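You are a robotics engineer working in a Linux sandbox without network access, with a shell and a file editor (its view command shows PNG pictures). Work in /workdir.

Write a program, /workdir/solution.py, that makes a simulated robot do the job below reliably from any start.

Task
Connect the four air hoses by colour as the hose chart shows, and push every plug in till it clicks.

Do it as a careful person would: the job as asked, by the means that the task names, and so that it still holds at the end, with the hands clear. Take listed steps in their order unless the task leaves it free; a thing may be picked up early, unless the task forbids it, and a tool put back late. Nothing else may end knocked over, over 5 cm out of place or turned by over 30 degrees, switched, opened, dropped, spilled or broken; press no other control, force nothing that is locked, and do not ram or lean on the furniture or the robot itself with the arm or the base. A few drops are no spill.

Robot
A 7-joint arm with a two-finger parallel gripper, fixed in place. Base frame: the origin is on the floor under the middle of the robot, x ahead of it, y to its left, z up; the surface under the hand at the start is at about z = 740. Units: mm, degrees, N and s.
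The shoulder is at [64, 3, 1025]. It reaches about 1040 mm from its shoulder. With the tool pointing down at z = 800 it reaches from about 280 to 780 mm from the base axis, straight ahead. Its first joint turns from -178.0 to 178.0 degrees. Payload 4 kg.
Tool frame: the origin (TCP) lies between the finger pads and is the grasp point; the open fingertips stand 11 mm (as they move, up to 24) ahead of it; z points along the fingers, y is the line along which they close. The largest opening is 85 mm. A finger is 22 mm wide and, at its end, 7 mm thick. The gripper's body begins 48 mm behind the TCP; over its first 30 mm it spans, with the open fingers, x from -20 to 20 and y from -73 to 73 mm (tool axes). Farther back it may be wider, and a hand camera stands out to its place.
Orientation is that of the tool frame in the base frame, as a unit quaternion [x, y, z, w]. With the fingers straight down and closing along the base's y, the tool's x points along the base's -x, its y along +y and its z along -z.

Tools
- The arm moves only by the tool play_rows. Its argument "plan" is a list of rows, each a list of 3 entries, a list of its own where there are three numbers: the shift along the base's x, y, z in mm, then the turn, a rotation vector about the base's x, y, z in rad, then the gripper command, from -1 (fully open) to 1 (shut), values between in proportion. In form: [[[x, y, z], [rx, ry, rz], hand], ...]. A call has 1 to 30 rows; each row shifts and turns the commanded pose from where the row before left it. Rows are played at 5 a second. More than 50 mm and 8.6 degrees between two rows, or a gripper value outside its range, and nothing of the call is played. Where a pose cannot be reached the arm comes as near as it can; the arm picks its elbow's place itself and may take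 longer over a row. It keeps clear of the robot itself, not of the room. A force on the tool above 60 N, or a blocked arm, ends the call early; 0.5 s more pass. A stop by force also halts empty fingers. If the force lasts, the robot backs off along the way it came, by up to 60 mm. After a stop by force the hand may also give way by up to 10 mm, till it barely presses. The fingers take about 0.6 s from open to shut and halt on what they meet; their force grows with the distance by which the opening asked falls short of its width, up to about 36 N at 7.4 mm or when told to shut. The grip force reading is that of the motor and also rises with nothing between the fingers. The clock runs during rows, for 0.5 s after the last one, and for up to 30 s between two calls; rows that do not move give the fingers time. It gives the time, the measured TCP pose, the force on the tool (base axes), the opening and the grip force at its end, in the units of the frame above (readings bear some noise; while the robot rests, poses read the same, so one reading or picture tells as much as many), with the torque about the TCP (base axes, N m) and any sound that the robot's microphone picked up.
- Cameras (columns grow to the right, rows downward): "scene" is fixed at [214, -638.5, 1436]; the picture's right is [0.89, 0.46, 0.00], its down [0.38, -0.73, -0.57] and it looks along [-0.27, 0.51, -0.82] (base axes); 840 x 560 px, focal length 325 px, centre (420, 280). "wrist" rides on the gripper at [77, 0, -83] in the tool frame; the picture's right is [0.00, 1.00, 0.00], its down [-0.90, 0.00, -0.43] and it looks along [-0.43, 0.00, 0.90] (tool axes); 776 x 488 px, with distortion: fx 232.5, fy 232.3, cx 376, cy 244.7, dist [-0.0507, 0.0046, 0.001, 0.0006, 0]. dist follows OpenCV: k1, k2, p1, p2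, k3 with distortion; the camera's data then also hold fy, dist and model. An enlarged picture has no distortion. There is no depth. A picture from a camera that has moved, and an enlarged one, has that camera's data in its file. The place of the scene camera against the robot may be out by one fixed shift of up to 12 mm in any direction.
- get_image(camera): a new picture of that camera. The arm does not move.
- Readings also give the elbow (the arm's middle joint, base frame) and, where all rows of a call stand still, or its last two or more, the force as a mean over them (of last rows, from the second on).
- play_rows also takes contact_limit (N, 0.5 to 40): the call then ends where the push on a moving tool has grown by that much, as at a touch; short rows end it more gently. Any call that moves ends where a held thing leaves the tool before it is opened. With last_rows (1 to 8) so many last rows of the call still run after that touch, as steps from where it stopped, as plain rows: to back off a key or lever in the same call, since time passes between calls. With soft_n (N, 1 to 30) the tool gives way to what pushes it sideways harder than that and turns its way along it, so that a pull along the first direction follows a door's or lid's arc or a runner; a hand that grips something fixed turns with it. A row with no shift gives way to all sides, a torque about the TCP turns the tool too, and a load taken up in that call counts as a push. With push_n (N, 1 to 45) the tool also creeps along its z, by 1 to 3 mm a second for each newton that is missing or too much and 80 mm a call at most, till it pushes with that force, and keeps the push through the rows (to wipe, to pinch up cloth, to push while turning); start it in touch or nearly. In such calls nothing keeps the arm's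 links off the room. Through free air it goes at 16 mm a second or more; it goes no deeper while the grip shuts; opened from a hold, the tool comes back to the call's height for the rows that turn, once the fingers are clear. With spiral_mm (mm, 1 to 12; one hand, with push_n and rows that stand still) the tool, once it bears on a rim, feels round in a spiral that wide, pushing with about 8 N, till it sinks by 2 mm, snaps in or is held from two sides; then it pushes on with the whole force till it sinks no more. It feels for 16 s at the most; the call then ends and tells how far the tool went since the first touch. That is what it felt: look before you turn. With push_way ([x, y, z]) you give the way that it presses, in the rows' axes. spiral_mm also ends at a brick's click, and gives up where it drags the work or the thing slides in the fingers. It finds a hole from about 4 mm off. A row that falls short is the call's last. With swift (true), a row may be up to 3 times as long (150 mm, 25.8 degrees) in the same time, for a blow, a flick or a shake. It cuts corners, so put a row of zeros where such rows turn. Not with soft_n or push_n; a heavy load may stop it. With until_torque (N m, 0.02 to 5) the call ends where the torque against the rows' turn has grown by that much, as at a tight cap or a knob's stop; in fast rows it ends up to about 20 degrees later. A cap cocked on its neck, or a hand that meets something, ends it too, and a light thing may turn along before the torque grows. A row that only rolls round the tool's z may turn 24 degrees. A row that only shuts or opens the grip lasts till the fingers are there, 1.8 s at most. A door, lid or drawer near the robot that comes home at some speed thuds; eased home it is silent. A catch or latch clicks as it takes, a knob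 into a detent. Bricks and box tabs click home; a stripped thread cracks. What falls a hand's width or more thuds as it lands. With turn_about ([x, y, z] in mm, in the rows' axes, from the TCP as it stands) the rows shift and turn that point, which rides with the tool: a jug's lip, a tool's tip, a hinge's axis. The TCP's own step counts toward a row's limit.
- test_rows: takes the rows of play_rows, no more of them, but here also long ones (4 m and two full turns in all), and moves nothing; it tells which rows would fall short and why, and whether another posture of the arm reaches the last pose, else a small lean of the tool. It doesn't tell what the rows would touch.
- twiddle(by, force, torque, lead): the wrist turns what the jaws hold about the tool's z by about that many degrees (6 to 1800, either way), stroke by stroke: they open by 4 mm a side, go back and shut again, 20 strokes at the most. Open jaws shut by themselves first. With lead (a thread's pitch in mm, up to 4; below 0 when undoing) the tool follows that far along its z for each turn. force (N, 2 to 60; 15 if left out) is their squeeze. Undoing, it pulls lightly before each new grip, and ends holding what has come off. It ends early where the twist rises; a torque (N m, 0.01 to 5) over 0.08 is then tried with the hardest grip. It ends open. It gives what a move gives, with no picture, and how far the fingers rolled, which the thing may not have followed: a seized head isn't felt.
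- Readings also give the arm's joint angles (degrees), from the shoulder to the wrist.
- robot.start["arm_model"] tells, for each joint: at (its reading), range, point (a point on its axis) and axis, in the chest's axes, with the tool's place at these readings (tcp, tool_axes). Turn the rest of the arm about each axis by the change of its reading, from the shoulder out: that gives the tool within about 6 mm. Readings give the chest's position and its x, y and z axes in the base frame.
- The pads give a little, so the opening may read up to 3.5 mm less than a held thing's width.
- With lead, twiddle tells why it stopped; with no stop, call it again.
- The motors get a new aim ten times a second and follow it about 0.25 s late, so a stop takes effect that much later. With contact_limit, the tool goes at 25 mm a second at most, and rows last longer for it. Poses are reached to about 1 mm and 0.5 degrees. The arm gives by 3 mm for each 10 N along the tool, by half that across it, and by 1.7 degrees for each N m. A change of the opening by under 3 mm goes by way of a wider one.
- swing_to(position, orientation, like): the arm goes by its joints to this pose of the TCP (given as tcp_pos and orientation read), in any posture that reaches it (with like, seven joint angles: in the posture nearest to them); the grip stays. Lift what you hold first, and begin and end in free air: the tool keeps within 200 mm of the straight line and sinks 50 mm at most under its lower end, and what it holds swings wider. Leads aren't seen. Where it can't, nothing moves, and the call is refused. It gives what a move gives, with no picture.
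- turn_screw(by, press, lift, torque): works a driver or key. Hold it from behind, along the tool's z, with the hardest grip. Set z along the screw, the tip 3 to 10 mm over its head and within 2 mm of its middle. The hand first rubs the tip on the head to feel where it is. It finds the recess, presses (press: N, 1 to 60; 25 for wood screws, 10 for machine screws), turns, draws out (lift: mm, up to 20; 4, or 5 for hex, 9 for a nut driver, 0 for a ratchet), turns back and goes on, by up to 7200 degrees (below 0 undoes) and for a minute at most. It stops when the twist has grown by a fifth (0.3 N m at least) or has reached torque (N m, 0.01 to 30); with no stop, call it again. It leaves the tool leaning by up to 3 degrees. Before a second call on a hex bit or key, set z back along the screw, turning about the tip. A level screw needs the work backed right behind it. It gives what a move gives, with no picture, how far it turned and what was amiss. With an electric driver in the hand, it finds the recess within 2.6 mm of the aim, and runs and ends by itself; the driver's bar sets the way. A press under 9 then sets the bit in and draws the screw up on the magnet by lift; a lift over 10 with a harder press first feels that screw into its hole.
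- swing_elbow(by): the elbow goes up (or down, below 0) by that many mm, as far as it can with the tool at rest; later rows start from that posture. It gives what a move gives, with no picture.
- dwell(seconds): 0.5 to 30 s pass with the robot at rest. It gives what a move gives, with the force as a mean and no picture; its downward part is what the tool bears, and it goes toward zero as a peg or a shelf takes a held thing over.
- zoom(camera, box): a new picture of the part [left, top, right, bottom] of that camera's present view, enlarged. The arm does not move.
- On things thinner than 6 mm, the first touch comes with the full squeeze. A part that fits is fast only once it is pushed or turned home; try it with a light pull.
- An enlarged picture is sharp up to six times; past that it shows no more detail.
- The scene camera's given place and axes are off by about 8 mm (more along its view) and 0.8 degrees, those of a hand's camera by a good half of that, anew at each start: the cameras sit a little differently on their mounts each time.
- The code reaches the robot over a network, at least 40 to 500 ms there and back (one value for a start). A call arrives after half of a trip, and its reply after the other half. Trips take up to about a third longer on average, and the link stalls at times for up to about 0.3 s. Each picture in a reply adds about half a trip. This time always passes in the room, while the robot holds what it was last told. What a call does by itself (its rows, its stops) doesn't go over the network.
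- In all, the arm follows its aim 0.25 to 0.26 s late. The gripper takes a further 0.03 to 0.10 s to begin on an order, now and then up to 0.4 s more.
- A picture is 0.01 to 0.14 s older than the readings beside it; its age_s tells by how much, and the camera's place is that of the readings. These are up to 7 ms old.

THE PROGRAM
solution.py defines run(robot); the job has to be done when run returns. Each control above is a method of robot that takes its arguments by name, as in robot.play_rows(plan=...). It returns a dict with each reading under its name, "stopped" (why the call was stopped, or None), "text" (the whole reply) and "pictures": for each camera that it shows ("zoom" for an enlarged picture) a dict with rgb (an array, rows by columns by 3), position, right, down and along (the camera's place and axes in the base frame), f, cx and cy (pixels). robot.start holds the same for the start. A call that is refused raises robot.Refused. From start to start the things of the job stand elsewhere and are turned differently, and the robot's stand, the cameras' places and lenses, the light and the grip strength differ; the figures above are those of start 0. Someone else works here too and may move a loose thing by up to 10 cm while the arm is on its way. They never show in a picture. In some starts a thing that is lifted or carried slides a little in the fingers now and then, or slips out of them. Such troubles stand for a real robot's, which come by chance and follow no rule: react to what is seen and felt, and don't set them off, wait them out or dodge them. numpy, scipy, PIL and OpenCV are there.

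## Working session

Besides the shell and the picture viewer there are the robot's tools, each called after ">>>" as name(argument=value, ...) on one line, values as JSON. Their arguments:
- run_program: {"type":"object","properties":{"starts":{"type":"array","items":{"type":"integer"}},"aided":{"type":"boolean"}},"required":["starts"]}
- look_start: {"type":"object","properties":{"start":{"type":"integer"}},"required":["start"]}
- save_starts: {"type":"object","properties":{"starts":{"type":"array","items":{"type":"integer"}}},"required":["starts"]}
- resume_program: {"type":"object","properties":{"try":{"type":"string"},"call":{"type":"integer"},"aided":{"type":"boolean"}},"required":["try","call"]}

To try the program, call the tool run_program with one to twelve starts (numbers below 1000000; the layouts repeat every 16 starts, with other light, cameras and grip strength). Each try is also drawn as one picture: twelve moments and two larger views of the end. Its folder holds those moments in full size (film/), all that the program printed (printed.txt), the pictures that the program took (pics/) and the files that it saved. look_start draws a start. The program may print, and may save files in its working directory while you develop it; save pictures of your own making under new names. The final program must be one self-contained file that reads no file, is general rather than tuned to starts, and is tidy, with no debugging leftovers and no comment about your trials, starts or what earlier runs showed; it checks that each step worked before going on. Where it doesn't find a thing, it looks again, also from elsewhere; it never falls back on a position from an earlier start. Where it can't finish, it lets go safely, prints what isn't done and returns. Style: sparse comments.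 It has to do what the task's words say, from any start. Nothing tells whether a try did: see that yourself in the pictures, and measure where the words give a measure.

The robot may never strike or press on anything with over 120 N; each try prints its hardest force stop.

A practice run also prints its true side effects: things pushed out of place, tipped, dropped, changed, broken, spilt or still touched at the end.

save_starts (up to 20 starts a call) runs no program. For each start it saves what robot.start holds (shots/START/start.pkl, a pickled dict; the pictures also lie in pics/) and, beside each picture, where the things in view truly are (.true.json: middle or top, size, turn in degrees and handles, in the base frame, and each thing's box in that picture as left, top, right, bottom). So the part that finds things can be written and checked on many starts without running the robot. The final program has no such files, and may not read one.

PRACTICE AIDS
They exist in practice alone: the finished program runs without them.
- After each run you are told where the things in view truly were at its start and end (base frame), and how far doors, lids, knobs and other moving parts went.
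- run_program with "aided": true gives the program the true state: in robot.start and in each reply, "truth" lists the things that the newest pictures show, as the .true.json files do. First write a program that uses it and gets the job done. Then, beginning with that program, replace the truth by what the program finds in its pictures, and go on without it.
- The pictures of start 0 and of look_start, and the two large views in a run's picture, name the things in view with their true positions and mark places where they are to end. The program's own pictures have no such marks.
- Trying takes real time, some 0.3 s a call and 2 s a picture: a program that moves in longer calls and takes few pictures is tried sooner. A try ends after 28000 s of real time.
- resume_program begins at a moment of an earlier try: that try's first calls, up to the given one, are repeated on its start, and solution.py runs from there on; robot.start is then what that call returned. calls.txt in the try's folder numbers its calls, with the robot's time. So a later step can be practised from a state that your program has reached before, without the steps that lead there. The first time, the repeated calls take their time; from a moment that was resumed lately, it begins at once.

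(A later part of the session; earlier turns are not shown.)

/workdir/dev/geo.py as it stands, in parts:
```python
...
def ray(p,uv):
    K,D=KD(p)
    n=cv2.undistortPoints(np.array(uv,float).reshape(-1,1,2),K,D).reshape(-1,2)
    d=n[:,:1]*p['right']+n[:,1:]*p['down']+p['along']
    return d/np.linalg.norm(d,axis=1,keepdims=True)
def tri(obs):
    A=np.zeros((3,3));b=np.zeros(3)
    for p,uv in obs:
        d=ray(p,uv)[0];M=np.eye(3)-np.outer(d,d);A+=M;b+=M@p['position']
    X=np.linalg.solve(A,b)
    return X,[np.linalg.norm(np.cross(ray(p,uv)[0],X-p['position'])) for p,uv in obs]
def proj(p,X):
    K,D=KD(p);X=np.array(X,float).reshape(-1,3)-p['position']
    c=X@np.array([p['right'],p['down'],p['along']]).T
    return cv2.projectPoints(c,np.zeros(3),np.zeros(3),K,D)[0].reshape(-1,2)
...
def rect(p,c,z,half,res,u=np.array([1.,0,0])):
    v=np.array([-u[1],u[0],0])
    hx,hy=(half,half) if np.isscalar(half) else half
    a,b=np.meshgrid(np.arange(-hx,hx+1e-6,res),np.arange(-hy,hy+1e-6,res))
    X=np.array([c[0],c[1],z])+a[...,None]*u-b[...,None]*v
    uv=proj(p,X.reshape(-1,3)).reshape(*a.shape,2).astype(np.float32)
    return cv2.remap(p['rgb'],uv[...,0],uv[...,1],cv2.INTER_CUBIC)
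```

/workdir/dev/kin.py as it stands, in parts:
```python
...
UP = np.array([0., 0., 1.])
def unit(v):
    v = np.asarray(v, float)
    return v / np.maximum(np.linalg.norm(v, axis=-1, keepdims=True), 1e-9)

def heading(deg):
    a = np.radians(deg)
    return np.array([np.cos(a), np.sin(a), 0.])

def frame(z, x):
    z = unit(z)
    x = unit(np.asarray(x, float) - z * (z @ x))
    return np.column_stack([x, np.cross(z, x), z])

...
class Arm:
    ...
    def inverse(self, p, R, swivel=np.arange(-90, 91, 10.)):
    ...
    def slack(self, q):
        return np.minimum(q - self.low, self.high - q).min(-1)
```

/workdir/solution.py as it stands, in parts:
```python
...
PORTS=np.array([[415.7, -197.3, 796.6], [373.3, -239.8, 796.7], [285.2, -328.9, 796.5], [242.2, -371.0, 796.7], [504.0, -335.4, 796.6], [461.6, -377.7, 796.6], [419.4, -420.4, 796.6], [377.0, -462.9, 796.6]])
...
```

View /workdir/dev/t.png

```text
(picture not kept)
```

```bash
cd /workdir; python3 -c "
import numpy as np;print(np.load('dev/ports0.npy').round(1).tolist())" > dev/p0.txt; cat dev/p0.txt
cat > dev/ex.py <<'E'
class X:
    def __init__(s,robot):
        s.rb=robot;s.r=robot.start;s.g=-1;s.out={};s.log=open('log.txt','w')
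        s.arm=Arm(pickle.load(open('/workdir/shots/0/start.pkl','rb')))
        s.scene=pickle.load(open('/workdir/shots/0/start.pkl','rb'))['pictures']['scene']
    @property
    def p(s): return np.array(s.r['tcp_pos'])
    @property
    def R(s): return Rot.from_quat(s.r['orientation']).as_matrix()
    def show(s,tag=''):
        r=s.r
        ex={k:v for k,v in r.items() if k not in('stopped', 'text', 'time_s', 'tcp_pos', 'orientation', 'contact_force', 'wrist_torque', 'width', 'gripper_force', 'joint angles', 'elbow', "joints allow a turn about the tool's z of", 'chest position', 'chest axes', 'truth', 'pictures')}
        print(tag,'t',r['time_s'],'p',r['tcp_pos'],'F',r['contact_force'],'T',r['wrist_torque'],'w',r['width'],r['gripper_force'],'q',np.round(r['joint angles']).astype(int),ex,file=s.log,flush=True)
    def go(s,p,R=None,w=None,step=40,hold=0,tag='',turn=0.14,**kw):
        if w is not None:s.g=1-2*w/85
        d=np.array(p)-s.p; wv=np.zeros(3) if R is None else Rot.from_matrix(R@s.R.T).as_rotvec()
        n=int(max(np.linalg.norm(d)/step,np.linalg.norm(wv)/turn))+1
        rows=[[list(d/n),list(wv/n),s.g]]*n+[[[0,0,0],[0,0,0],s.g]]*hold
        for i in range(0,len(rows),30):
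            s.r=s.rb.play_rows(plan=rows[i:i+30],**kw)
        s.show(tag)
    def grip(s,w,tag='grip'):
        s.g=1-2*w/85
        s.r=s.rb.play_rows(plan=[[[0,0,0],[0,0,0],s.g]]*2);s.show(tag)
    def swing(s,p,R,near=None):
        Q=s.arm.inverse(p,R); q0=np.array(s.r['joint angles'] if near is None else near)
        Q=Q[s.arm.slack(Q)>4]
        c=np.abs(Q-q0).sum(1)*0.2+np.abs(Q[:,2])+200*(Q[:,5]<0)
        s.r=s.rb.swing_to(position=list(p),orientation=list(Rot.from_matrix(R).as_quat()),like=list(Q[c.argmin()]));s.show('swing')
    def snap(s,name,box=None,cam='wrist'):
        r=s.rb.get_image(camera=cam) if box is None else s.rb.zoom(camera=cam,box=[int(b) for b in box])
        p=s.out[name]=list(r['pictures'].values())[0]
        p['tcp']=s.r['tcp_pos'];p['quat']=s.r['orientation'];p['truth']=r.get('truth')
        cv2.imwrite(name+'.png',p['rgb'][:,:,::-1])
        pickle.dump(s.out,open('out.pkl','wb'))
        return p
    def zoom_at(s,name,X,half):
        p=s.scene
        c=(np.array(X)-p['position'])@np.array([p['right'],p['down'],p['along']]).T
        u,v=c[:2]/c[2]*p['f']+[p['cx'],p['cy']]
        u=np.clip(u,half*1.5,840-half*1.5);v=np.clip(v,half,560-half)
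        return s.snap(name,[u-half*1.5,v-half,u+half*1.5,v+half],'scene')
A_=np.radians(55)
G=np.array([-11+6*np.sin(A_),0,24-6*np.cos(A_)])
def pickR(n): return frame(n*np.sin(A_)-UP*np.cos(A_),n)
def plugR(h): return frame(-h*np.cos(A_)-UP*np.sin(A_),h)
E
cat dev/kin.py dev/ex.py > solution.py; echo "PORTS=np.array($(cat dev/p0.txt))" >> solution.py; cat >> solution.py <<'E'
def run(robot):
    a=X(robot)
    n=unit([-16,-13,0]);c=np.array([480,-72,747.])-2*n
    R=pickR(n);p=c-R@G
    a.grip(32)
    a.swing(np.array([500,-100,1000.]),frame(-UP,heading(-20)))
    a.swing(p+[0,0,80],R)
    a.go(p+[0,0,15]);a.go(p+[0,0,15])
    a.snap('e0',[226,130,526,330])
    a.go(p,step=5,contact_limit=4,tag='down');a.go(p,tag='trim')
    a.grip(0)
    a.snap('e1',[276,200,476,340])
    a.go(a.p+[0,0,90],step=20,tag='lift')
    a.snap('e2',[276,200,476,340])
    a.zoom_at('e3',[500,-130,800],120)
    P=PORTS[0]
    R1=pickR(heading(-150));R2=plugR(heading(-150))
    top=P+[0,0,25+40]
    a.go(top-R2@G,R2,step=20,turn=0.08,tag='carry')
    a.zoom_at('e4',[500,-130,800],120)
    p=P+[0,0,25+5]-R2@G
    a.go(p,R2,step=20);a.go(p,R2);a.go(p,R2,tag='hover')
    a.snap('e5',[306,240,446,330])
    for i in range(12):
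        a.go(a.p+[0,0,-2],hold=2,tag='in%d'%i)
        if a.r['contact_force'][2]>30 or 'click' in a.r['text']:break
    a.snap('e6',[306,240,446,330])
    a.grip(30)
    a.go(a.p-a.R[:,2]*60,step=15,tag='back')
    a.snap('e7')
    a.zoom_at('e8',[500,-130,800],120)
E
```

```text
[[415.7, -197.3, 796.6], [373.3, -239.8, 796.7], [285.2, -328.9, 796.5], [242.2, -371.0, 796.7], [504.0, -335.4, 796.6], [461.6, -377.7, 796.6], [419.4, -420.4, 796.6], [377.0, -462.9, 796.6]]
```

>>> run_program(starts=[0], aided=true)

```text
start 0: the program ran to its end; ended at 56 s after 36 calls; force stops 0; side effects: none; picture: runs/007_start0/film.png
truly, at the start (base frame, mm): blue air hose middle [580.0, -82.0, 743.0]; blue hose plug middle [516.0, -185.0, 747.0], turned 56.0 degrees; blue hose plug middle [558.0, -201.0, 747.0], turned 77.0 degrees; red air hose middle [586.0, -14.0, 744.0]; red hose plug middle [480.0, -72.0, 747.0], turned 113.0 degrees; red hose plug middle [509.0, -107.0, 747.0], turned -156.0 degrees; green air hose middle [99.0, -559.0, 743.0]; green hose plug middle [89.0, -439.0, 747.0], turned 92.0 degrees; green hose plug middle [133.0, -444.0, 747.0], turned 29.0 degrees; black air hose middle [150.0, -646.0, 752.0]; black hose plug middle [185.0, -531.0, 747.0], turned 160.0 degrees; black hose plug middle [217.0, -548.0, 747.0], turned 151.0 degrees
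truly, at the end (base frame, mm): blue air hose middle [580.0, -82.0, 743.0]; blue hose plug middle [516.0, -185.0, 747.0], turned 70.0 degrees; blue hose plug middle [558.0, -201.0, 747.0], turned 77.0 degrees; red air hose middle [454.0, -266.0, 806.0]; red hose plug middle [417.0, -197.0, 807.0], turned -149.0 degrees; red hose plug middle [497.0, -154.0, 747.0], turned 160.0 degrees; green air hose middle [99.0, -559.0, 743.0]; green hose plug middle [89.0, -439.0, 747.0], turned 92.0 degrees; green hose plug middle [133.0, -444.0, 747.0], turned 29.0 degrees; black air hose middle [150.0, -646.0, 752.0]; black hose plug middle [185.0, -531.0, 747.0], turned 160.0 degrees; black hose plug middle [217.0, -548.0, 747.0], turned 151.0 degrees; hose chart middle [581.0, -562.0, 873.0], turned -121.0 degrees
```

```bash
cd /workdir; cut -c1-250 runs/007_start0/log.txt; cat > dev/tile.py <<'E'
import sys,cv2,numpy as np
# tile.py cols width files...
cols,w=int(sys.argv[1]),int(sys.argv[2]);ims=[]
for f in sys.argv[3:]:
    im=cv2.imread(f);im=cv2.resize(im,(w,int(w*im.shape[0]/im.shape[1])),interpolation=cv2.INTER_AREA)
    cv2.putText(im,f.split('/')[-1][:-4],(4,16),0,0.55,(255,0,255),2);ims.append(im)
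h=max(i.shape[0] for i in ims);ims=[np.pad(i,((0,h-i.shape[0]),(0,0),(0,0))) for i in ims]
while len(ims)%cols:ims.append(np.zeros_like(ims[0]))
cv2.imwrite('/workdir/dev/t.png',np.vstack([np.hstack(ims[i:i+cols]) for i in range(0,len(ims),cols)]))
E
python3 dev/tile.py 3 520 runs/007_start0/e?.png
```

```text
grip t 1.5 p [456.5, -8.6, 1055.2] F [-0.3, 0.7, 0.0] T [0.02, -0.01, -0.01] w 32.1 0.1 q [125 -42  82  92  42  93 138] {'mean force': [-0.12, 0.06, -0.06]}
swing t 9.7 p [500.2, -99.8, 1000.1] F [-0.9, 0.2, 0.4] T [-0.02, 0.0, 0.0] w 32.1 0.0 q [-13  22   0  88   0  70  -7] {}
swing t 18.0 p [491.7, -63.1, 843.8] F [0.0, -0.8, -0.7] T [0.03, 0.0, -0.08] w 32.1 0.1 q [   9   65    1   61   24  103 -154] {}
 t 19.1 p [494.1, -63.5, 779.1] F [0.1, 0.0, -0.2] T [0.03, 0.01, 0.02] w 32.1 0.0 q [   9   71    1   59   25  100 -157] {}
 t 20.1 p [491.1, -61.6, 779.3] F [1.1, 0.6, 0.4] T [-0.04, 0.02, -0.02] w 32.1 0.0 q [   9   71    0   60   24   99 -157] {}
down t 22.1 p [490.9, -61.9, 762.8] F [0.8, 0.5, 0.4] T [0.03, -0.01, -0.02] w 32.1 0.0 q [   9   72    1   60   24   98 -158] {}
trim t 23.0 p [491.9, -61.1, 763.9] F [-0.6, -0.1, 0.0] T [0.03, -0.05, 0.01] w 32.1 0.2 q [   9   72    1   59   24   98 -157] {}
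grip t 24.4 p [492.0, -61.2, 764.8] F [-0.5, 0.4, 2.2] T [0.03, 0.01, 0.0] w 15.9 35.6 q [   9   72    1   59   24   98 -157] {'mean force': [-0.08, 0.12, 1.27]}
lift t 26.5 p [491.4, -61.3, 854.4] F [0.2, -0.4, 0.0] T [0.01, 0.05, -0.01] w 15.9 35.7 q [   9   64    1   61   25  105 -154] {}
carry t 32.0 p [401.1, -205.6, 873.2] F [0.3, 1.3, -0.6] T [-0.03, 0.0, -0.05] w 15.9 35.2 q [-90  36 -45 122 -22  28 -79] {}
 t 33.5 p [401.3, -206.7, 840.1] F [0.2, 0.3, -0.3] T [0.02, 0.06, -0.02] w 15.9 35.6 q [-88  41 -43 123 -21  22 -77] {}
 t 34.4 p [401.0, -206.0, 840.2] F [0.0, -0.5, 0.0] T [0.04, 0.02, 0.01] w 15.9 35.8 q [-89  41 -44 123 -22  22 -77] {}
hover t 35.3 p [401.4, -204.2, 840.2] F [-0.2, -1.4, 0.2] T [0.01, 0.0, 0.0] w 15.9 35.5 q [-89  41 -44 124 -22  21 -76] {}
in0 t 37.1 p [401.3, -204.6, 838.5] F [-1.3, -0.1, 0.2] T [0.02, 0.02, -0.01] w 15.9 35.8 q [-89  41 -44 124 -22  21 -76] {'mean force': [-0.05, 0.25, -0.22]}
in1 t 38.4 p [401.4, -204.6, 836.6] F [-0.1, 0.3, -0.4] T [0.0, 0.03, 0.02] w 15.9 35.7 q [-88  42 -44 124 -22  20 -76] {'mean force': [0.05, 0.05, -0.25]}
in2 t 39.8 p [401.3, -205.1, 834.2] F [0.7, -2.5, -0.2] T [-0.09, -0.04, -0.02] w 15.9 36.1 q [-88  42 -44 124 -22  20 -76] {'mean force': [0.61, -1.55, -0.31]}
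in3 t 41.1 p [401.4, -205.0, 832.9] F [-0.3, -4.2, 1.7] T [-0.08, 0.01, -0.04] w 15.9 36.0 q [-88  42 -44 124 -22  20 -76] {'mean force': [-0.68, -2.7, 2.17]}
in4 t 42.5 p [401.6, -205.2, 831.4] F [-1.9, -1.6, 4.5] T [-0.05, -0.01, -0.03] w 15.9 35.5 q [-88  42 -44 124 -22  20 -76] {'mean force': [-1.57, -2.27, 4.19]}
in5 t 43.8 p [401.3, -205.4, 830.0] F [-1.3, -2.7, 3.8] T [-0.04, 0.04, -0.04] w 15.9 35.6 q [-88  43 -44 124 -22  19 -75] {'mean force': [-2.05, -1.8, 3.86]}
in6 t 45.2 p [401.5, -205.3, 828.9] F [-2.2, -1.8, 6.3] T [-0.01, -0.06, 0.04] w 15.9 36.1 q [-88  43 -44 124 -21  19 -75] {'mean force': [-2.0, -1.94, 6.41]}
in7 t 46.5 p [401.6, -205.2, 828.3] F [-2.0, -2.3, 9.7] T [-0.02, -0.06, -0.04] w 15.9 35.4 q [-88  43 -44 124 -22  19 -75] {'mean force': [-1.8, -2.49, 8.39]}
in8 t 47.8 p [401.5, -205.3, 825.0] F [-2.6, -2.2, 8.4] T [-0.03, -0.08, -0.02] w 15.9 36.0 q [-88  44 -44 124 -22  18 -75] {'mean force': [-2.65, -3.36, 8.95], 'heard': 'snap'}
in9 t 49.1 p [401.4, -205.3, 823.5] F [-2.2, -1.4, 10.1] T [0.03, -0.07, 0.01] w 15.9 36.1 q [-88  44 -44 124 -21  18 -75] {'mean force': [-1.84, -2.65, 9.2]}
in10 t 50.4 p [401.4, -205.4, 823.3] F [-3.3, -3.0, 15.3] T [0.08, -0.15, 0.01] w 15.9 35.7 q [-88  44 -44 124 -21  18 -74] {'mean force': [-4.11, -2.51, 15.12]}
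in11 t 51.8 p [401.4, -205.4, 823.3] F [-5.2, -2.7, 17.9] T [0.15, -0.16, 0.01] w 15.9 35.2 q [-88  44 -44 124 -21  18 -74] {'mean force': [-4.99, -2.81, 18.48]}
grip t 53.9 p [401.3, -205.5, 823.3] F [-0.3, -0.2, 0.9] T [0.01, 0.03, -0.02] w 30.4 0.1 q [-89  44 -44 124 -22  18 -74] {'mean force': [0.17, 0.04, 0.38]}
back t 55.6 p [371.7, -220.3, 865.8] F [-0.6, 0.6, 0.6] T [0.0, 0.03, -0.02] w 30.4 0.1 q [-95  36 -45 123 -22  28 -74] {}
```

View /workdir/dev/t.png

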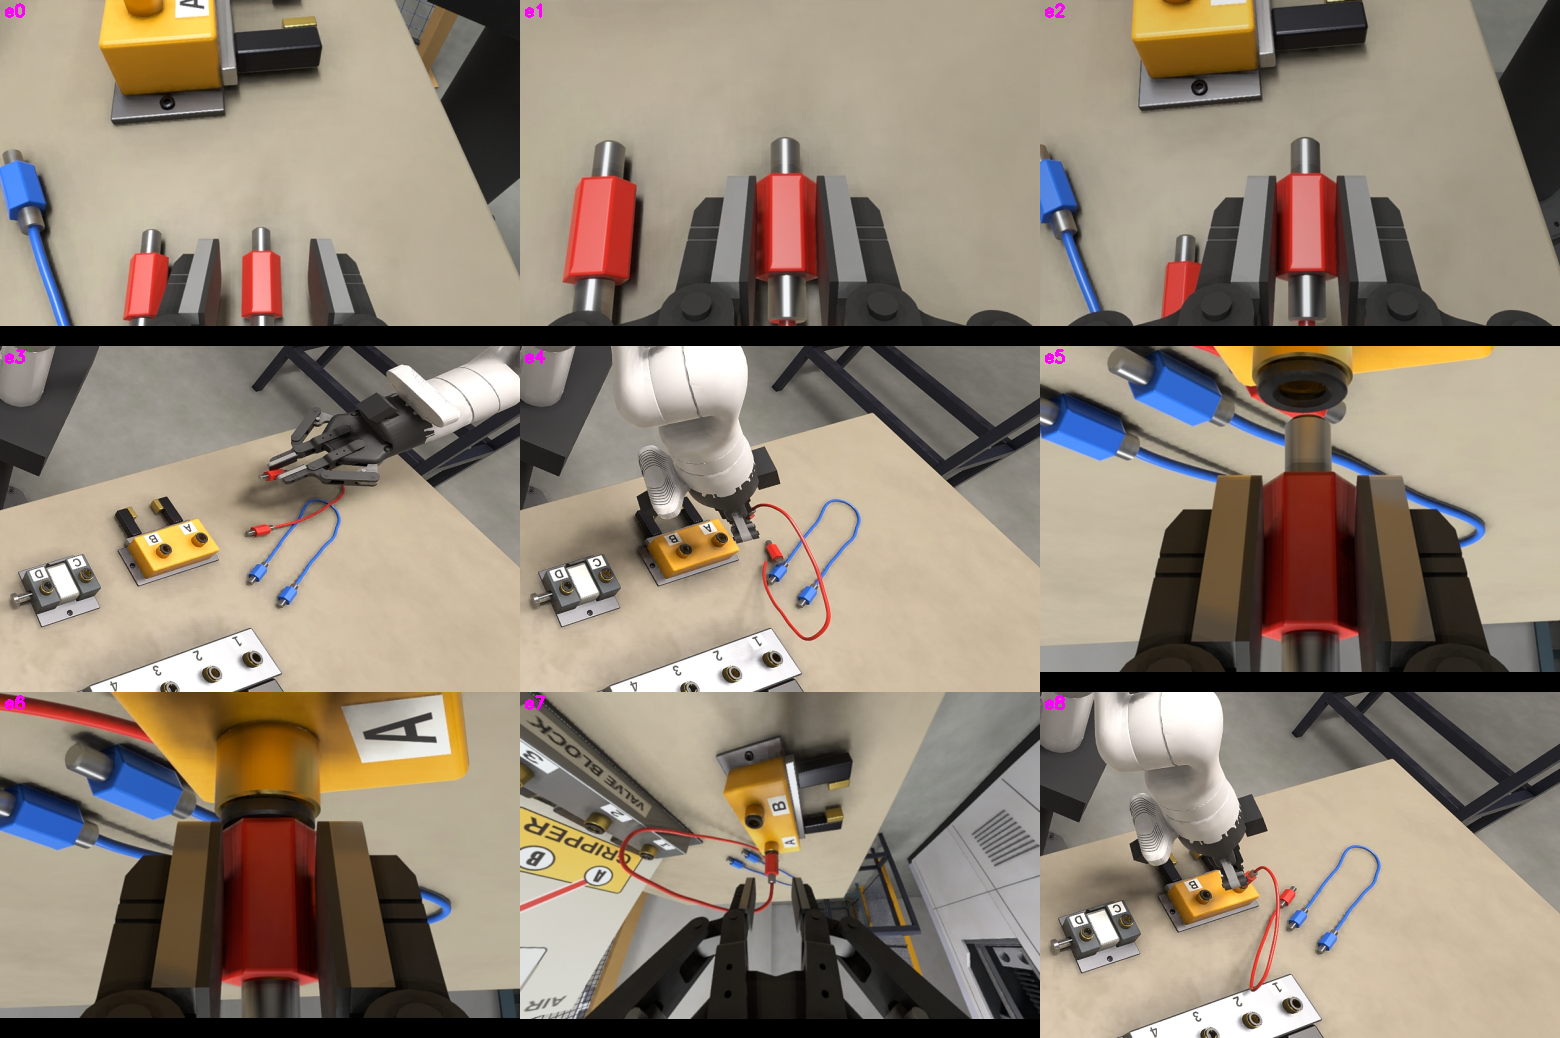

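```bash
cd /workdir; cat dev/kin.py dev/ex.py > solution.py; echo "PORTS=np.array($(cat dev/p0.txt))" >> solution.py; cat >> solution.py <<'E'
def tilt(n,a):
    a=np.radians(a);return frame(n*np.sin(a)-UP*np.cos(a),n)
def low(R,h=1.0):
    # tool-frame point on the plug's axis, above the lowest fingertip corner
    up=R[2]; 
    return np.array([-11*np.clip(up[0]/0.5,-1,1)*0.55,0,0])
def run(robot):
    a=X(robot)
    n=unit([133-131,-444+465,0]);c=np.array([133,-444,747.])-2*n
    a.grip(32)
    a.swing(np.array([300,-400,1000.]),frame(-UP,heading(20)))
    R=tilt(n,0)
    G0=np.array([-6.1,0,18])
    p=c-R@G0
    a.swing(p+[0,0,80],R)
    a.go(p+[0,0,15]);a.go(p+[0,0,15])
    a.go(p,step=5,contact_limit=4,tag='down');a.go(p,tag='trim')
    a.grip(0)
    a.snap('e0',[256,200,496,370])
    a.go(a.p+[0,0,200],step=20,tag='lift')
    a.zoom_at('e1',[130,-500,850],170)
    a.go(np.array([300,-300,1200]),step=20,tag='lift')
    a.r=robot.dwell(seconds=5);a.show('dwell')
    a.snap('e2',cam='scene')
    a.go(np.array([150,-520,1150]),step=20,tag='lift')
    a.go(np.array([150,-520,1000]),step=20,tag='lift')
    a.go(p+[0,0,40],step=15)
    a.zoom_at('e3',[130,-500,800],150)
    n=heading(20);R=tilt(n,0);c=np.array([150,-430,747.]);p=c-R@G0
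    a.go(p+[0,0,15],R,step=15,turn=0.08);a.go(p+[0,0,15])
    a.go(p,step=5,contact_limit=4,tag='down')
    a.zoom_at('e4',[130,-500,800],150)
    a.grip(14.5,'light')
    a.snap('e5',[256,200,496,370])
    for t in range(5,56,5):
        R=tilt(n,t);s,co=np.sin(np.radians(t)),np.cos(np.radians(t))
        Gt=np.array([-11+6*s,0,24-6*co]); Gt[0]=-6.1
        h=-(R@(np.array([-11,0,24])-Gt))[2]
        a.go(c+[0,0,max(0,h-6)]-R@Gt,R,tag='tilt%d'%t)
    a.snap('e6',[256,200,496,370])
    a.grip(20,'open')
    a.snap('e7',[256,200,496,370])
    a.grip(0)
    a.snap('e8',[256,200,496,370])
E
```

```text
(no output)
```

>>> run_program(starts=[0], aided=true)

```text
start 0: the program ran to its end; ended at 68 s after 40 calls; force stops 0; side effects: air hose green b is still touched; picture: runs/008_start0/film.png
truly, at the start (base frame, mm): blue air hose middle [580.0, -82.0, 743.0]; blue hose plug middle [516.0, -185.0, 747.0], turned 56.0 degrees; blue hose plug middle [558.0, -201.0, 747.0], turned 77.0 degrees; red air hose middle [586.0, -14.0, 744.0]; red hose plug middle [480.0, -72.0, 747.0], turned 113.0 degrees; red hose plug middle [509.0, -107.0, 747.0], turned -156.0 degrees; green air hose middle [99.0, -559.0, 743.0]; green hose plug middle [89.0, -439.0, 747.0], turned 92.0 degrees; green hose plug middle [133.0, -444.0, 747.0], turned 29.0 degrees; black air hose middle [150.0, -646.0, 752.0]; black hose plug middle [185.0, -531.0, 747.0], turned 160.0 degrees; black hose plug middle [217.0, -548.0, 747.0], turned 151.0 degrees
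truly, at the end (base frame, mm): blue air hose middle [580.0, -82.0, 743.0]; blue hose plug middle [516.0, -185.0, 747.0], turned 56.0 degrees; blue hose plug middle [558.0, -201.0, 747.0], turned 77.0 degrees; red air hose middle [586.0, -14.0, 744.0]; red hose plug middle [480.0, -72.0, 747.0], turned 113.0 degrees; red hose plug middle [509.0, -107.0, 747.0], turned -156.0 degrees; green air hose middle [203.0, -535.0, 751.0]; green hose plug middle [141.0, -585.0, 750.0], turned 42.0 degrees; green hose plug middle [159.0, -426.0, 749.0], turned -63.0 degrees; black air hose middle [150.0, -646.0, 751.0]; black hose plug middle [185.0, -532.0, 747.0], turned 159.0 degrees; black hose plug middle [217.0, -548.0, 747.0], turned 152.0 degrees
```

```bash
cd /workdir; cut -c1-250 runs/008_start0/log.txt | sed 's/ q \[[^]]*\]//' | tail -n +7; python3 dev/tile.py 3 520 runs/008_start0/e?.png
```

```text
trim t 20.4 p [132.5, -438.1, 765.3] F [0.5, 0.6, 0.8] T [-0.03, -0.02, 0.0] w 32.1 0.1 {}
grip t 21.7 p [132.5, -438.1, 765.2] F [0.3, -0.5, -0.6] T [-0.05, 0.01, -0.06] w 15.9 36.0 {'mean force': [-0.01, 0.0, 0.22]}
lift t 25.1 p [132.4, -438.8, 965.8] F [-0.1, -0.3, -0.6] T [0.01, -0.03, 0.0] w 15.9 35.5 {}
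lift t 29.4 p [301.0, -300.1, 1197.8] F [-0.7, -1.4, -0.5] T [0.0, 0.02, 0.02] w 15.9 36.2 {}
dwell t 35.1 p [300.9, -300.5, 1197.6] F [0.8, 0.2, -0.4] T [0.02, -0.04, 0.01] w 15.9 35.9 {'mean force': [0.01, 0.01, -0.35]}
lift t 39.1 p [150.0, -519.4, 1149.6] F [-0.3, -1.1, -0.9] T [0.05, 0.01, 0.0] w 15.9 36.0 {}
lift t 41.5 p [148.8, -520.4, 1001.1] F [-0.3, 0.7, 0.7] T [-0.03, -0.02, -0.02] w 15.9 36.0 {}
 t 45.2 p [133.8, -437.3, 804.0] F [0.2, -0.1, -0.2] T [0.02, 0.03, 0.02] w 15.9 35.8 {}
 t 49.4 p [157.3, -431.2, 779.4] F [-0.2, -0.2, -1.5] T [0.02, 0.0, 0.0] w 15.9 35.8 {}
 t 50.3 p [155.7, -428.0, 780.5] F [-0.6, -1.4, -0.2] T [0.03, -0.01, 0.04] w 15.9 35.9 {}
down t 51.9 p [154.7, -426.8, 765.0] F [0.9, -1.0, 1.7] T [0.0, 0.0, 0.02] w 15.9 35.7 {}
light t 53.4 p [154.7, -426.4, 765.0] F [-0.1, 0.6, 0.8] T [-0.02, -0.02, 0.03] w 15.2 0.7 {'mean force': [-0.05, -0.13, 0.6]}
tilt5 t 54.7 p [155.2, -429.2, 765.7] F [-0.2, 0.3, 0.1] T [-0.01, 0.01, 0.0] w 15.2 0.5 {}
tilt10 t 55.6 p [153.8, -428.9, 766.8] F [0.1, -0.4, 0.0] T [0.0, 0.02, 0.01] w 15.2 0.1 {}
tilt15 t 56.5 p [150.1, -430.0, 767.2] F [0.2, -1.1, -0.3] T [-0.01, -0.02, 0.04] w 15.2 0.0 {}
tilt20 t 57.5 p [149.6, -429.2, 768.3] F [0.5, -0.9, -0.3] T [0.02, -0.06, 0.03] w 15.2 0.2 {}
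tilt25 t 58.5 p [148.5, -431.5, 766.7] F [0.7, 0.1, 0.2] T [-0.05, 0.1, 0.04] w 15.2 0.5 {}
tilt30 t 59.4 p [145.8, -431.5, 766.6] F [0.5, 1.0, -0.6] T [0.03, -0.03, 0.01] w 15.2 0.4 {}
tilt35 t 60.4 p [144.3, -431.5, 767.2] F [0.3, -0.5, 0.6] T [0.04, 0.0, -0.01] w 15.2 0.1 {}
tilt40 t 61.3 p [143.1, -432.7, 767.3] F [0.6, -0.9, 0.0] T [0.04, 0.01, 0.01] w 15.2 1.1 {}
tilt45 t 62.2 p [140.6, -433.1, 765.4] F [-0.5, 0.0, 0.6] T [0.02, 0.02, 0.05] w 15.2 0.3 {}
tilt50 t 63.1 p [139.3, -433.6, 765.2] F [0.0, -0.6, 0.9] T [-0.02, -0.02, -0.02] w 15.2 0.5 {}
tilt55 t 64.1 p [135.8, -434.6, 763.2] F [-0.2, 0.2, 0.5] T [0.03, -0.01, 0.01] w 15.2 0.5 {}
open t 65.8 p [135.7, -434.6, 763.2] F [-0.4, 0.0, -0.2] T [0.01, -0.01, 0.0] w 20.4 0.5 {'mean force': [0.21, 0.12, 0.02]}
grip t 67.7 p [135.6, -434.9, 763.4] F [0.7, 0.0, 0.9] T [-0.03, -0.05, 0.02] w 13.9 35.7 {'mean force': [-0.17, 0.17, 0.21]}
```

View /workdir/dev/t.png

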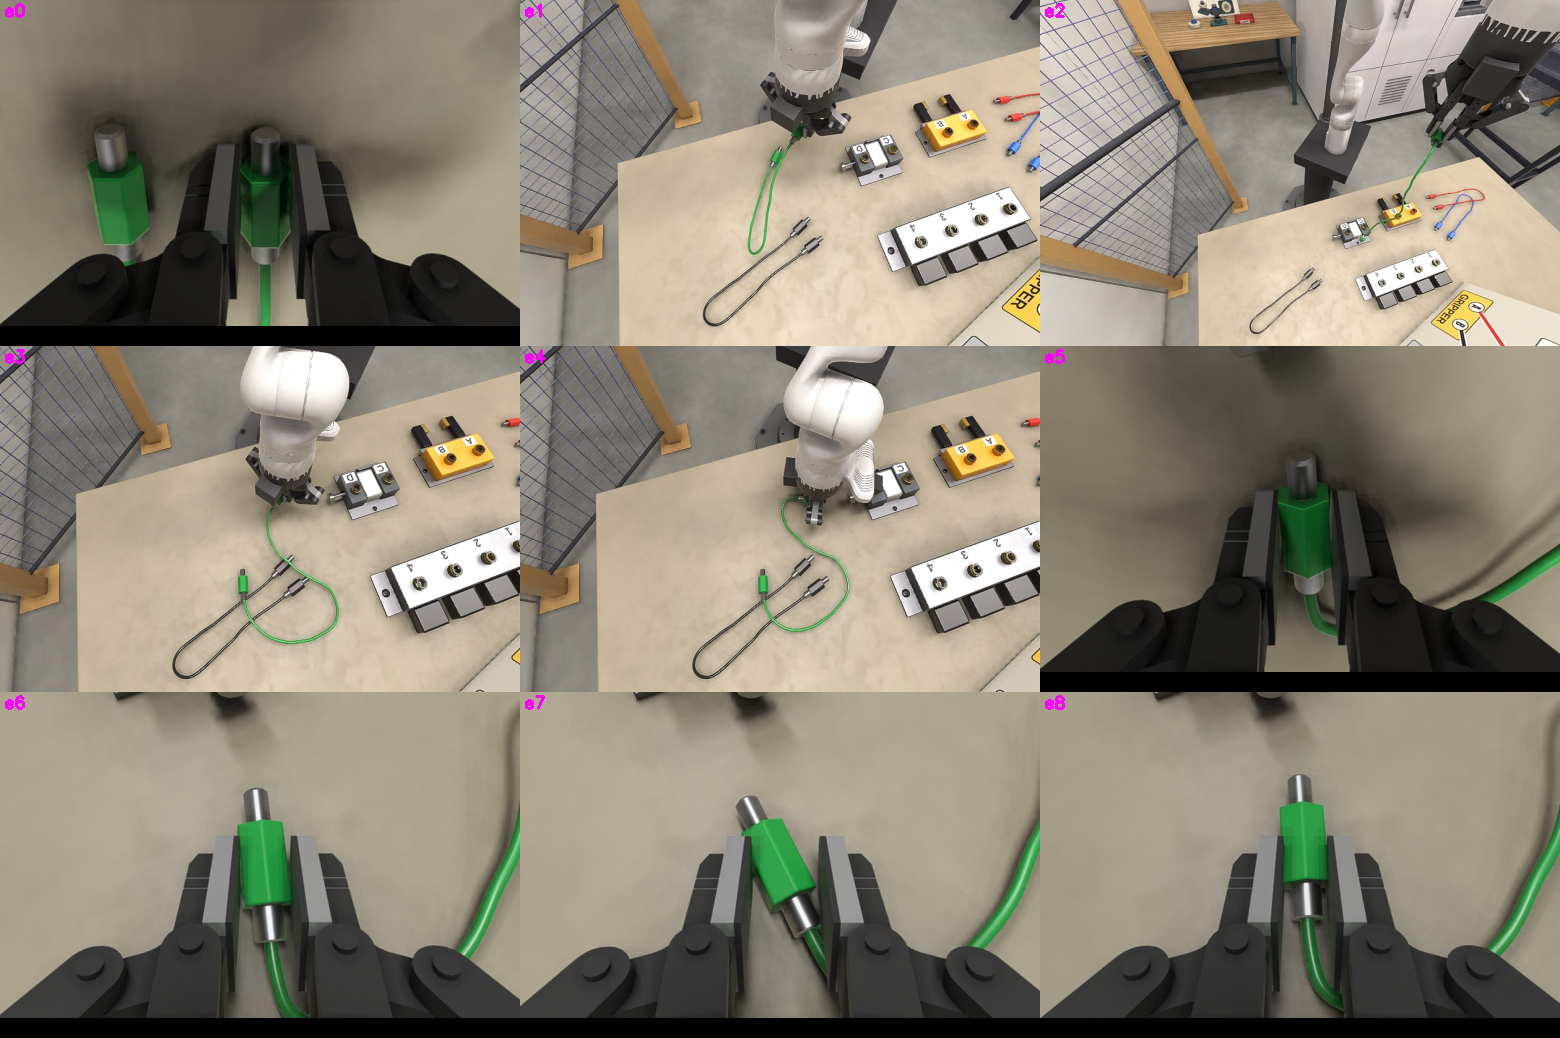

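```bash
cd /workdir; sed -n 14,22p runs/007_start0/calls.txt; cat dev/kin.py dev/ex.py > solution.py; echo "PORTS=np.array($(cat dev/p0.txt))" >> solution.py; cat >> solution.py <<'E'
def run(robot):
    a=X(robot);a.g=1
    h=heading(-150);R=plugR(h);side=np.cross(UP,h)
    p0=PORTS[0]+[0,0,25+4]-R@G
    def goto(p):
        for i in range(4):
            a.go(p,R,tag='#')
            if np.linalg.norm(a.p-p)<0.45:break
    for d in (h*1.5,h*2.5,-h*1.5,-h*2.5,side*1.5,side*2.5,-side*1.5,-side*2.5):
        goto(p0+d);e=a.p-p0
        a.go(a.p+[0,0,-12],step=1.5,contact_limit=6,tag='#')
        a.go(a.p,hold=2,tag='off %.1f %.1f depth %.1f'%(e@h,e@side,p0[2]-4-a.p[2]))
        a.go([a.p[0],a.p[1],p0[2]],step=4,tag='#')
    a.snap('e0',[306,240,446,330])
    goto(p0+h*3.5+side*1-[0,0,2])
    a.r=robot.play_rows(plan=[[[0,0,0],[0,0,0],1]]*5,push_n=14,spiral_mm=5,push_way=[0,0,-1]);a.show('spiral')
    a.snap('e1',[306,240,446,330])
    a.go(a.p,hold=2,tag='rest')
    for i in range(14):
        a.go(a.p+[0,0,2],hold=2,tag='pull')
    a.snap('e2',[306,240,446,330])
E
```

```text
14 32.0 s play_rows
15 32.2 s zoom
16 33.5 s play_rows
17 34.4 s play_rows
18 35.3 s play_rows
19 35.6 s zoom
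20 37.1 s play_rows
21 38.4 s play_rows
22 39.8 s play_rows
```

>>> resume_program(try="007_start0", call=18, aided=true)

```text
start 0: the program ran to its end; ended at 134 s after 71 calls; force stops 0; side effects: air hose red a is still touched; picture: runs/009_start0/film.png
truly, at the start (base frame, mm): blue air hose middle [580.0, -82.0, 743.0]; blue hose plug middle [516.0, -185.0, 747.0], turned 56.0 degrees; blue hose plug middle [558.0, -201.0, 747.0], turned 77.0 degrees; red air hose middle [586.0, -14.0, 744.0]; red hose plug middle [480.0, -72.0, 747.0], turned 113.0 degrees; red hose plug middle [509.0, -107.0, 747.0], turned -156.0 degrees; green air hose middle [99.0, -559.0, 743.0]; green hose plug middle [89.0, -439.0, 747.0], turned 92.0 degrees; green hose plug middle [133.0, -444.0, 747.0], turned 29.0 degrees; black air hose middle [150.0, -646.0, 752.0]; black hose plug middle [185.0, -531.0, 747.0], turned 160.0 degrees; black hose plug middle [217.0, -548.0, 747.0], turned 151.0 degrees
truly, at the end (base frame, mm): blue air hose middle [580.0, -82.0, 743.0]; blue hose plug middle [516.0, -185.0, 747.0], turned 56.0 degrees; blue hose plug middle [558.0, -201.0, 747.0], turned 77.0 degrees; red air hose middle [449.0, -269.0, 817.0]; red hose plug middle [415.0, -197.0, 836.0], turned -151.0 degrees; red hose plug middle [492.0, -157.0, 747.0], turned 163.0 degrees; green air hose middle [99.0, -559.0, 743.0]; green hose plug middle [89.0, -439.0, 747.0], turned 92.0 degrees; green hose plug middle [133.0, -444.0, 747.0], turned 29.0 degrees; black air hose middle [150.0, -646.0, 752.0]; black hose plug middle [185.0, -531.0, 747.0], turned 160.0 degrees; black hose plug middle [217.0, -548.0, 747.0], turned 151.0 degrees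; hose chart middle [581.0, -562.0, 873.0], turned -121.0 degrees
```

```bash
cd /workdir; grep -v '^#' runs/009_start0/log.txt | sed 's/ q \[[^]]*\]//; s/ T \[[^]]*\]//; s/ F \[[^]]*\]//' | cut -c1-330; python3 dev/tile.py 3 520 runs/009_start0/e?.png
```

```text
off 1.8 0.1 depth 5.7 t 40.2 p [400.3, -206.1, 829.3] w 16.3 35.9 {'mean force': [0.26, -0.09, -0.45]}
off 2.1 -0.6 depth 5.7 t 49.3 p [399.1, -206.8, 829.4] w 16.3 35.9 {'mean force': [3.67, -0.47, 0.36]}
off -0.4 -0.6 depth -0.5 t 57.6 p [403.5, -204.6, 835.7] w 16.3 35.6 {'mean force': [-0.04, -0.06, 0.4]}
off -3.1 -0.9 depth -0.7 t 65.4 p [404.0, -204.5, 835.7] w 16.3 36.2 {'mean force': [-0.31, 0.17, 0.32]}
off 0.5 2.0 depth -0.6 t 73.5 p [401.9, -207.1, 835.6] w 16.3 35.1 {'mean force': [-0.26, 0.59, 0.34]}
off -0.1 2.4 depth -0.6 t 78.6 p [402.9, -208.4, 835.6] w 16.3 35.8 {'mean force': [-0.35, 0.26, 0.32]}
off 0.0 -1.9 depth -0.5 t 84.8 p [400.1, -204.6, 835.5] w 16.3 35.6 {'mean force': [-0.16, 0.18, 0.64]}
off 1.4 -2.7 depth -0.7 t 92.8 p [399.7, -204.0, 835.8] w 16.3 35.7 {'mean force': [-0.1, -0.17, -0.2]}
spiral t 113.1 p [399.6, -208.4, 823.5] w 16.3 36.0 {'mean force': [0.14, 0.69, 7.48], 'the tool went since the first touch': [0.8, -1.3, -8.1], 'heard': 'snap', 'stopped in row 5': 'it sank and bears again, or is held from two sides; the commanded pose is now the measured one'}
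rest t 114.9 p [399.6, -208.4, 823.5] w 16.3 36.2 {'mean force': [0.3, 0.05, -0.28]}
pull t 116.2 p [399.7, -208.4, 823.6] w 16.3 35.2 {'mean force': [0.09, -0.23, -5.9]}
pull t 117.6 p [399.7, -208.5, 826.4] w 16.3 35.7 {'mean force': [-1.15, -0.99, -9.43]}
pull t 118.9 p [399.6, -208.4, 830.4] w 16.3 35.6 {'mean force': [-2.08, -0.75, -2.4]}
pull t 120.2 p [399.8, -208.7, 832.7] w 16.3 36.1 {'mean force': [-1.97, 0.97, -0.83], 'heard': 'pop'}
pull t 121.6 p [400.2, -209.9, 833.9] w 16.3 35.5 {'mean force': [-0.3, 0.07, -0.1]}
pull t 123.0 p [400.8, -208.6, 836.1] w 16.3 36.4 {'mean force': [0.09, 0.1, -0.24]}
pull t 124.3 p [399.6, -208.7, 837.4] w 16.3 35.3 {'mean force': [-0.15, 0.11, -0.43]}
pull t 125.6 p [399.8, -208.7, 839.7] w 16.3 35.8 {'mean force': [-0.36, -0.22, -0.08]}
pull t 127.0 p [399.6, -208.6, 841.6] w 16.3 35.7 {'mean force': [0.16, 0.3, 0.09]}
pull t 128.3 p [400.0, -208.6, 843.5] w 16.3 36.0 {'mean force': [0.05, 0.16, -0.36]}
pull t 129.7 p [399.9, -208.3, 845.7] w 16.3 35.9 {'mean force': [-0.04, 0.0, 0.02]}
pull t 131.0 p [399.9, -208.5, 847.6] w 16.3 36.3 {'mean force': [-0.06, -0.05, -0.27]}
pull t 132.3 p [399.8, -208.1, 848.9] w 16.3 35.7 {'mean force': [-0.02, -0.39, -0.25]}
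pull t 133.7 p [399.6, -207.8, 851.3] w 16.3 35.8 {'mean force': [-0.19, -0.14, -0.19]}
```

View /workdir/dev/t.png

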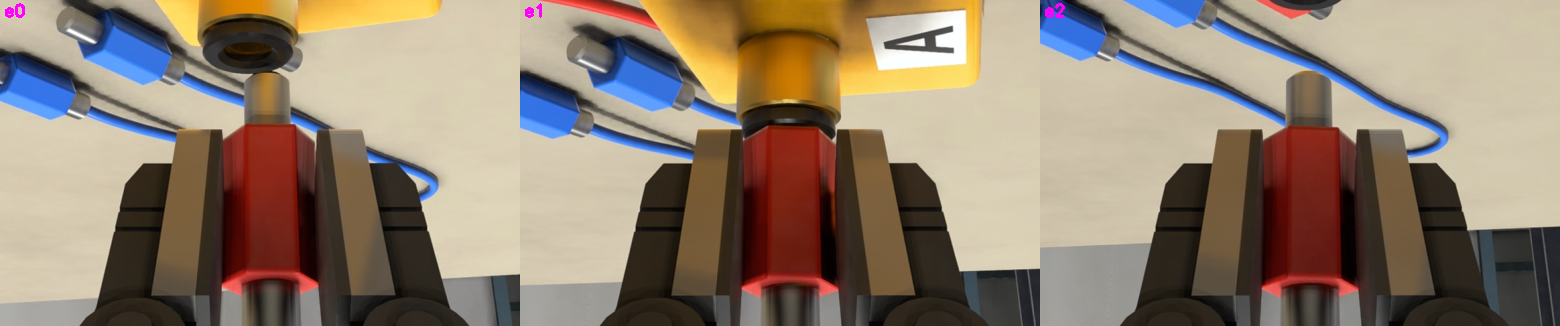

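```bash
cd /workdir; cat >> dev/geo.py <<'E'
from scipy.spatial.transform import Rotation as Rot
np.set_printoptions(precision=2,suppress=True,linewidth=200)
def corr(p,d):
    M=np.column_stack([p['right'],p['down'],p['along']]);q=dict(p)
    q['position']=p['position']+M@d[:3];M=M@Rot.from_rotvec(d[3:6]).as_matrix()
    q['right'],q['down'],q['along']=M.T
    return q
E
python3 - <<'E'
import sys;sys.path.insert(0,'dev')
from geo import *
X=np.load('dev/ports0.npy');d=np.load('dev/d0.npy')
u=(X[7]-X[4])/180;v=np.array([-u[1],u[0],0])
o=pickle.load(open('runs/003_start0/out.pkl','rb'));P={k:list(x['pictures'].values())[0] for k,x in o.items()}
# pixel-centre convention: compare zoom with plain picture
for a,b in (('a','a2'),('b','b2'),('c','c2')):
    z=P[b];h,w=z['rgb'].shape[:2];uu,vv=np.meshgrid(np.arange(w),np.arange(h))
    z=dict(z);pa=dict(P[a])
    for k in('position','right','down','along'):z[k]=pa[k]
    uv=proj(pa,z['position']+100*ray(z,np.c_[uu.ravel(),vv.ravel()])).reshape(h,w,2).astype(np.float32)
    g=cv2.remap(pa['rgb'],uv[...,0],uv[...,1],cv2.INTER_CUBIC).mean(2).astype(np.float32)
    W=np.eye(2,3,dtype=np.float32);cv2.findTransformECC(cv2.GaussianBlur(z['rgb'].mean(2).astype(np.float32),(0,0),1.5),g,W,cv2.MOTION_TRANSLATION)
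    print(a,z['f']/pa['f'],W[:,2])
c=X[4]+u*90-v*95
ims=[]
for z in (785,744):
    im=rect(corr(P['a2'],d),c,z,(200,160),0.5,u)[:,:,::-1].copy()
    for a in range(-100,291,20):
        x=int((a-90+200)*2);cv2.line(im,(x,0),(x,640),(0,255,0),1);cv2.putText(im,str(a),(x,10),0,.35,(0,0,255))
    for b in range(-240,61,20):
        y=int((160-(b+95))*2);cv2.line(im,(0,y),(800,y),(0,255,0),1);cv2.putText(im,str(b),(0,y),0,.35,(0,0,255))
    ims.append(im)
cv2.imwrite('dev/t.png',np.hstack(ims))
print('A label',tri([(corr(P['a2'],d),(1338-776,171)),(corr(P['b'],d),(569,661-487)),(corr(P['c'],d),(198,1110-974))]))
o=pickle.load(open('runs/007_start0/out.pkl','rb'))
p=corr(o['e1'],d);n=np.array([-16,-13,0.]);n/=np.linalg.norm(n)
im=rect(p,[509,-107],747,(32,12),0.05,np.array([-16,-14,0])/np.hypot(16,14))[:,:,::-1].copy()
p=corr(P['c2'],d)
im2=rect(p,[509,-107],747,(32,12),0.05,np.array([-16,-14,0])/np.hypot(16,14))[:,:,::-1].copy()
im=np.vstack([im,im2])
for a in range(-30,31,2):
    x=int((a+32)*20);cv2.line(im,(x,470),(x,490),(0,255,0),1);cv2.putText(im,str(a),(x-8,505),0,.4,(0,0,255))
cv2.imwrite('dev/t2.png',im[80:-80])
E
```

```text
a 1.5165591397849463 [-0.46  0.05]
b 3.1918279569892474 [-1.47 -0.08]
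c 3.179784946236559 [-2.61  0.62]
A label (array([ 398.74, -181.52,  783.06]), [np.float64(0.6353439953211059), np.float64(1.4445797776171936), np.float64(1.2966465613315667)])
```

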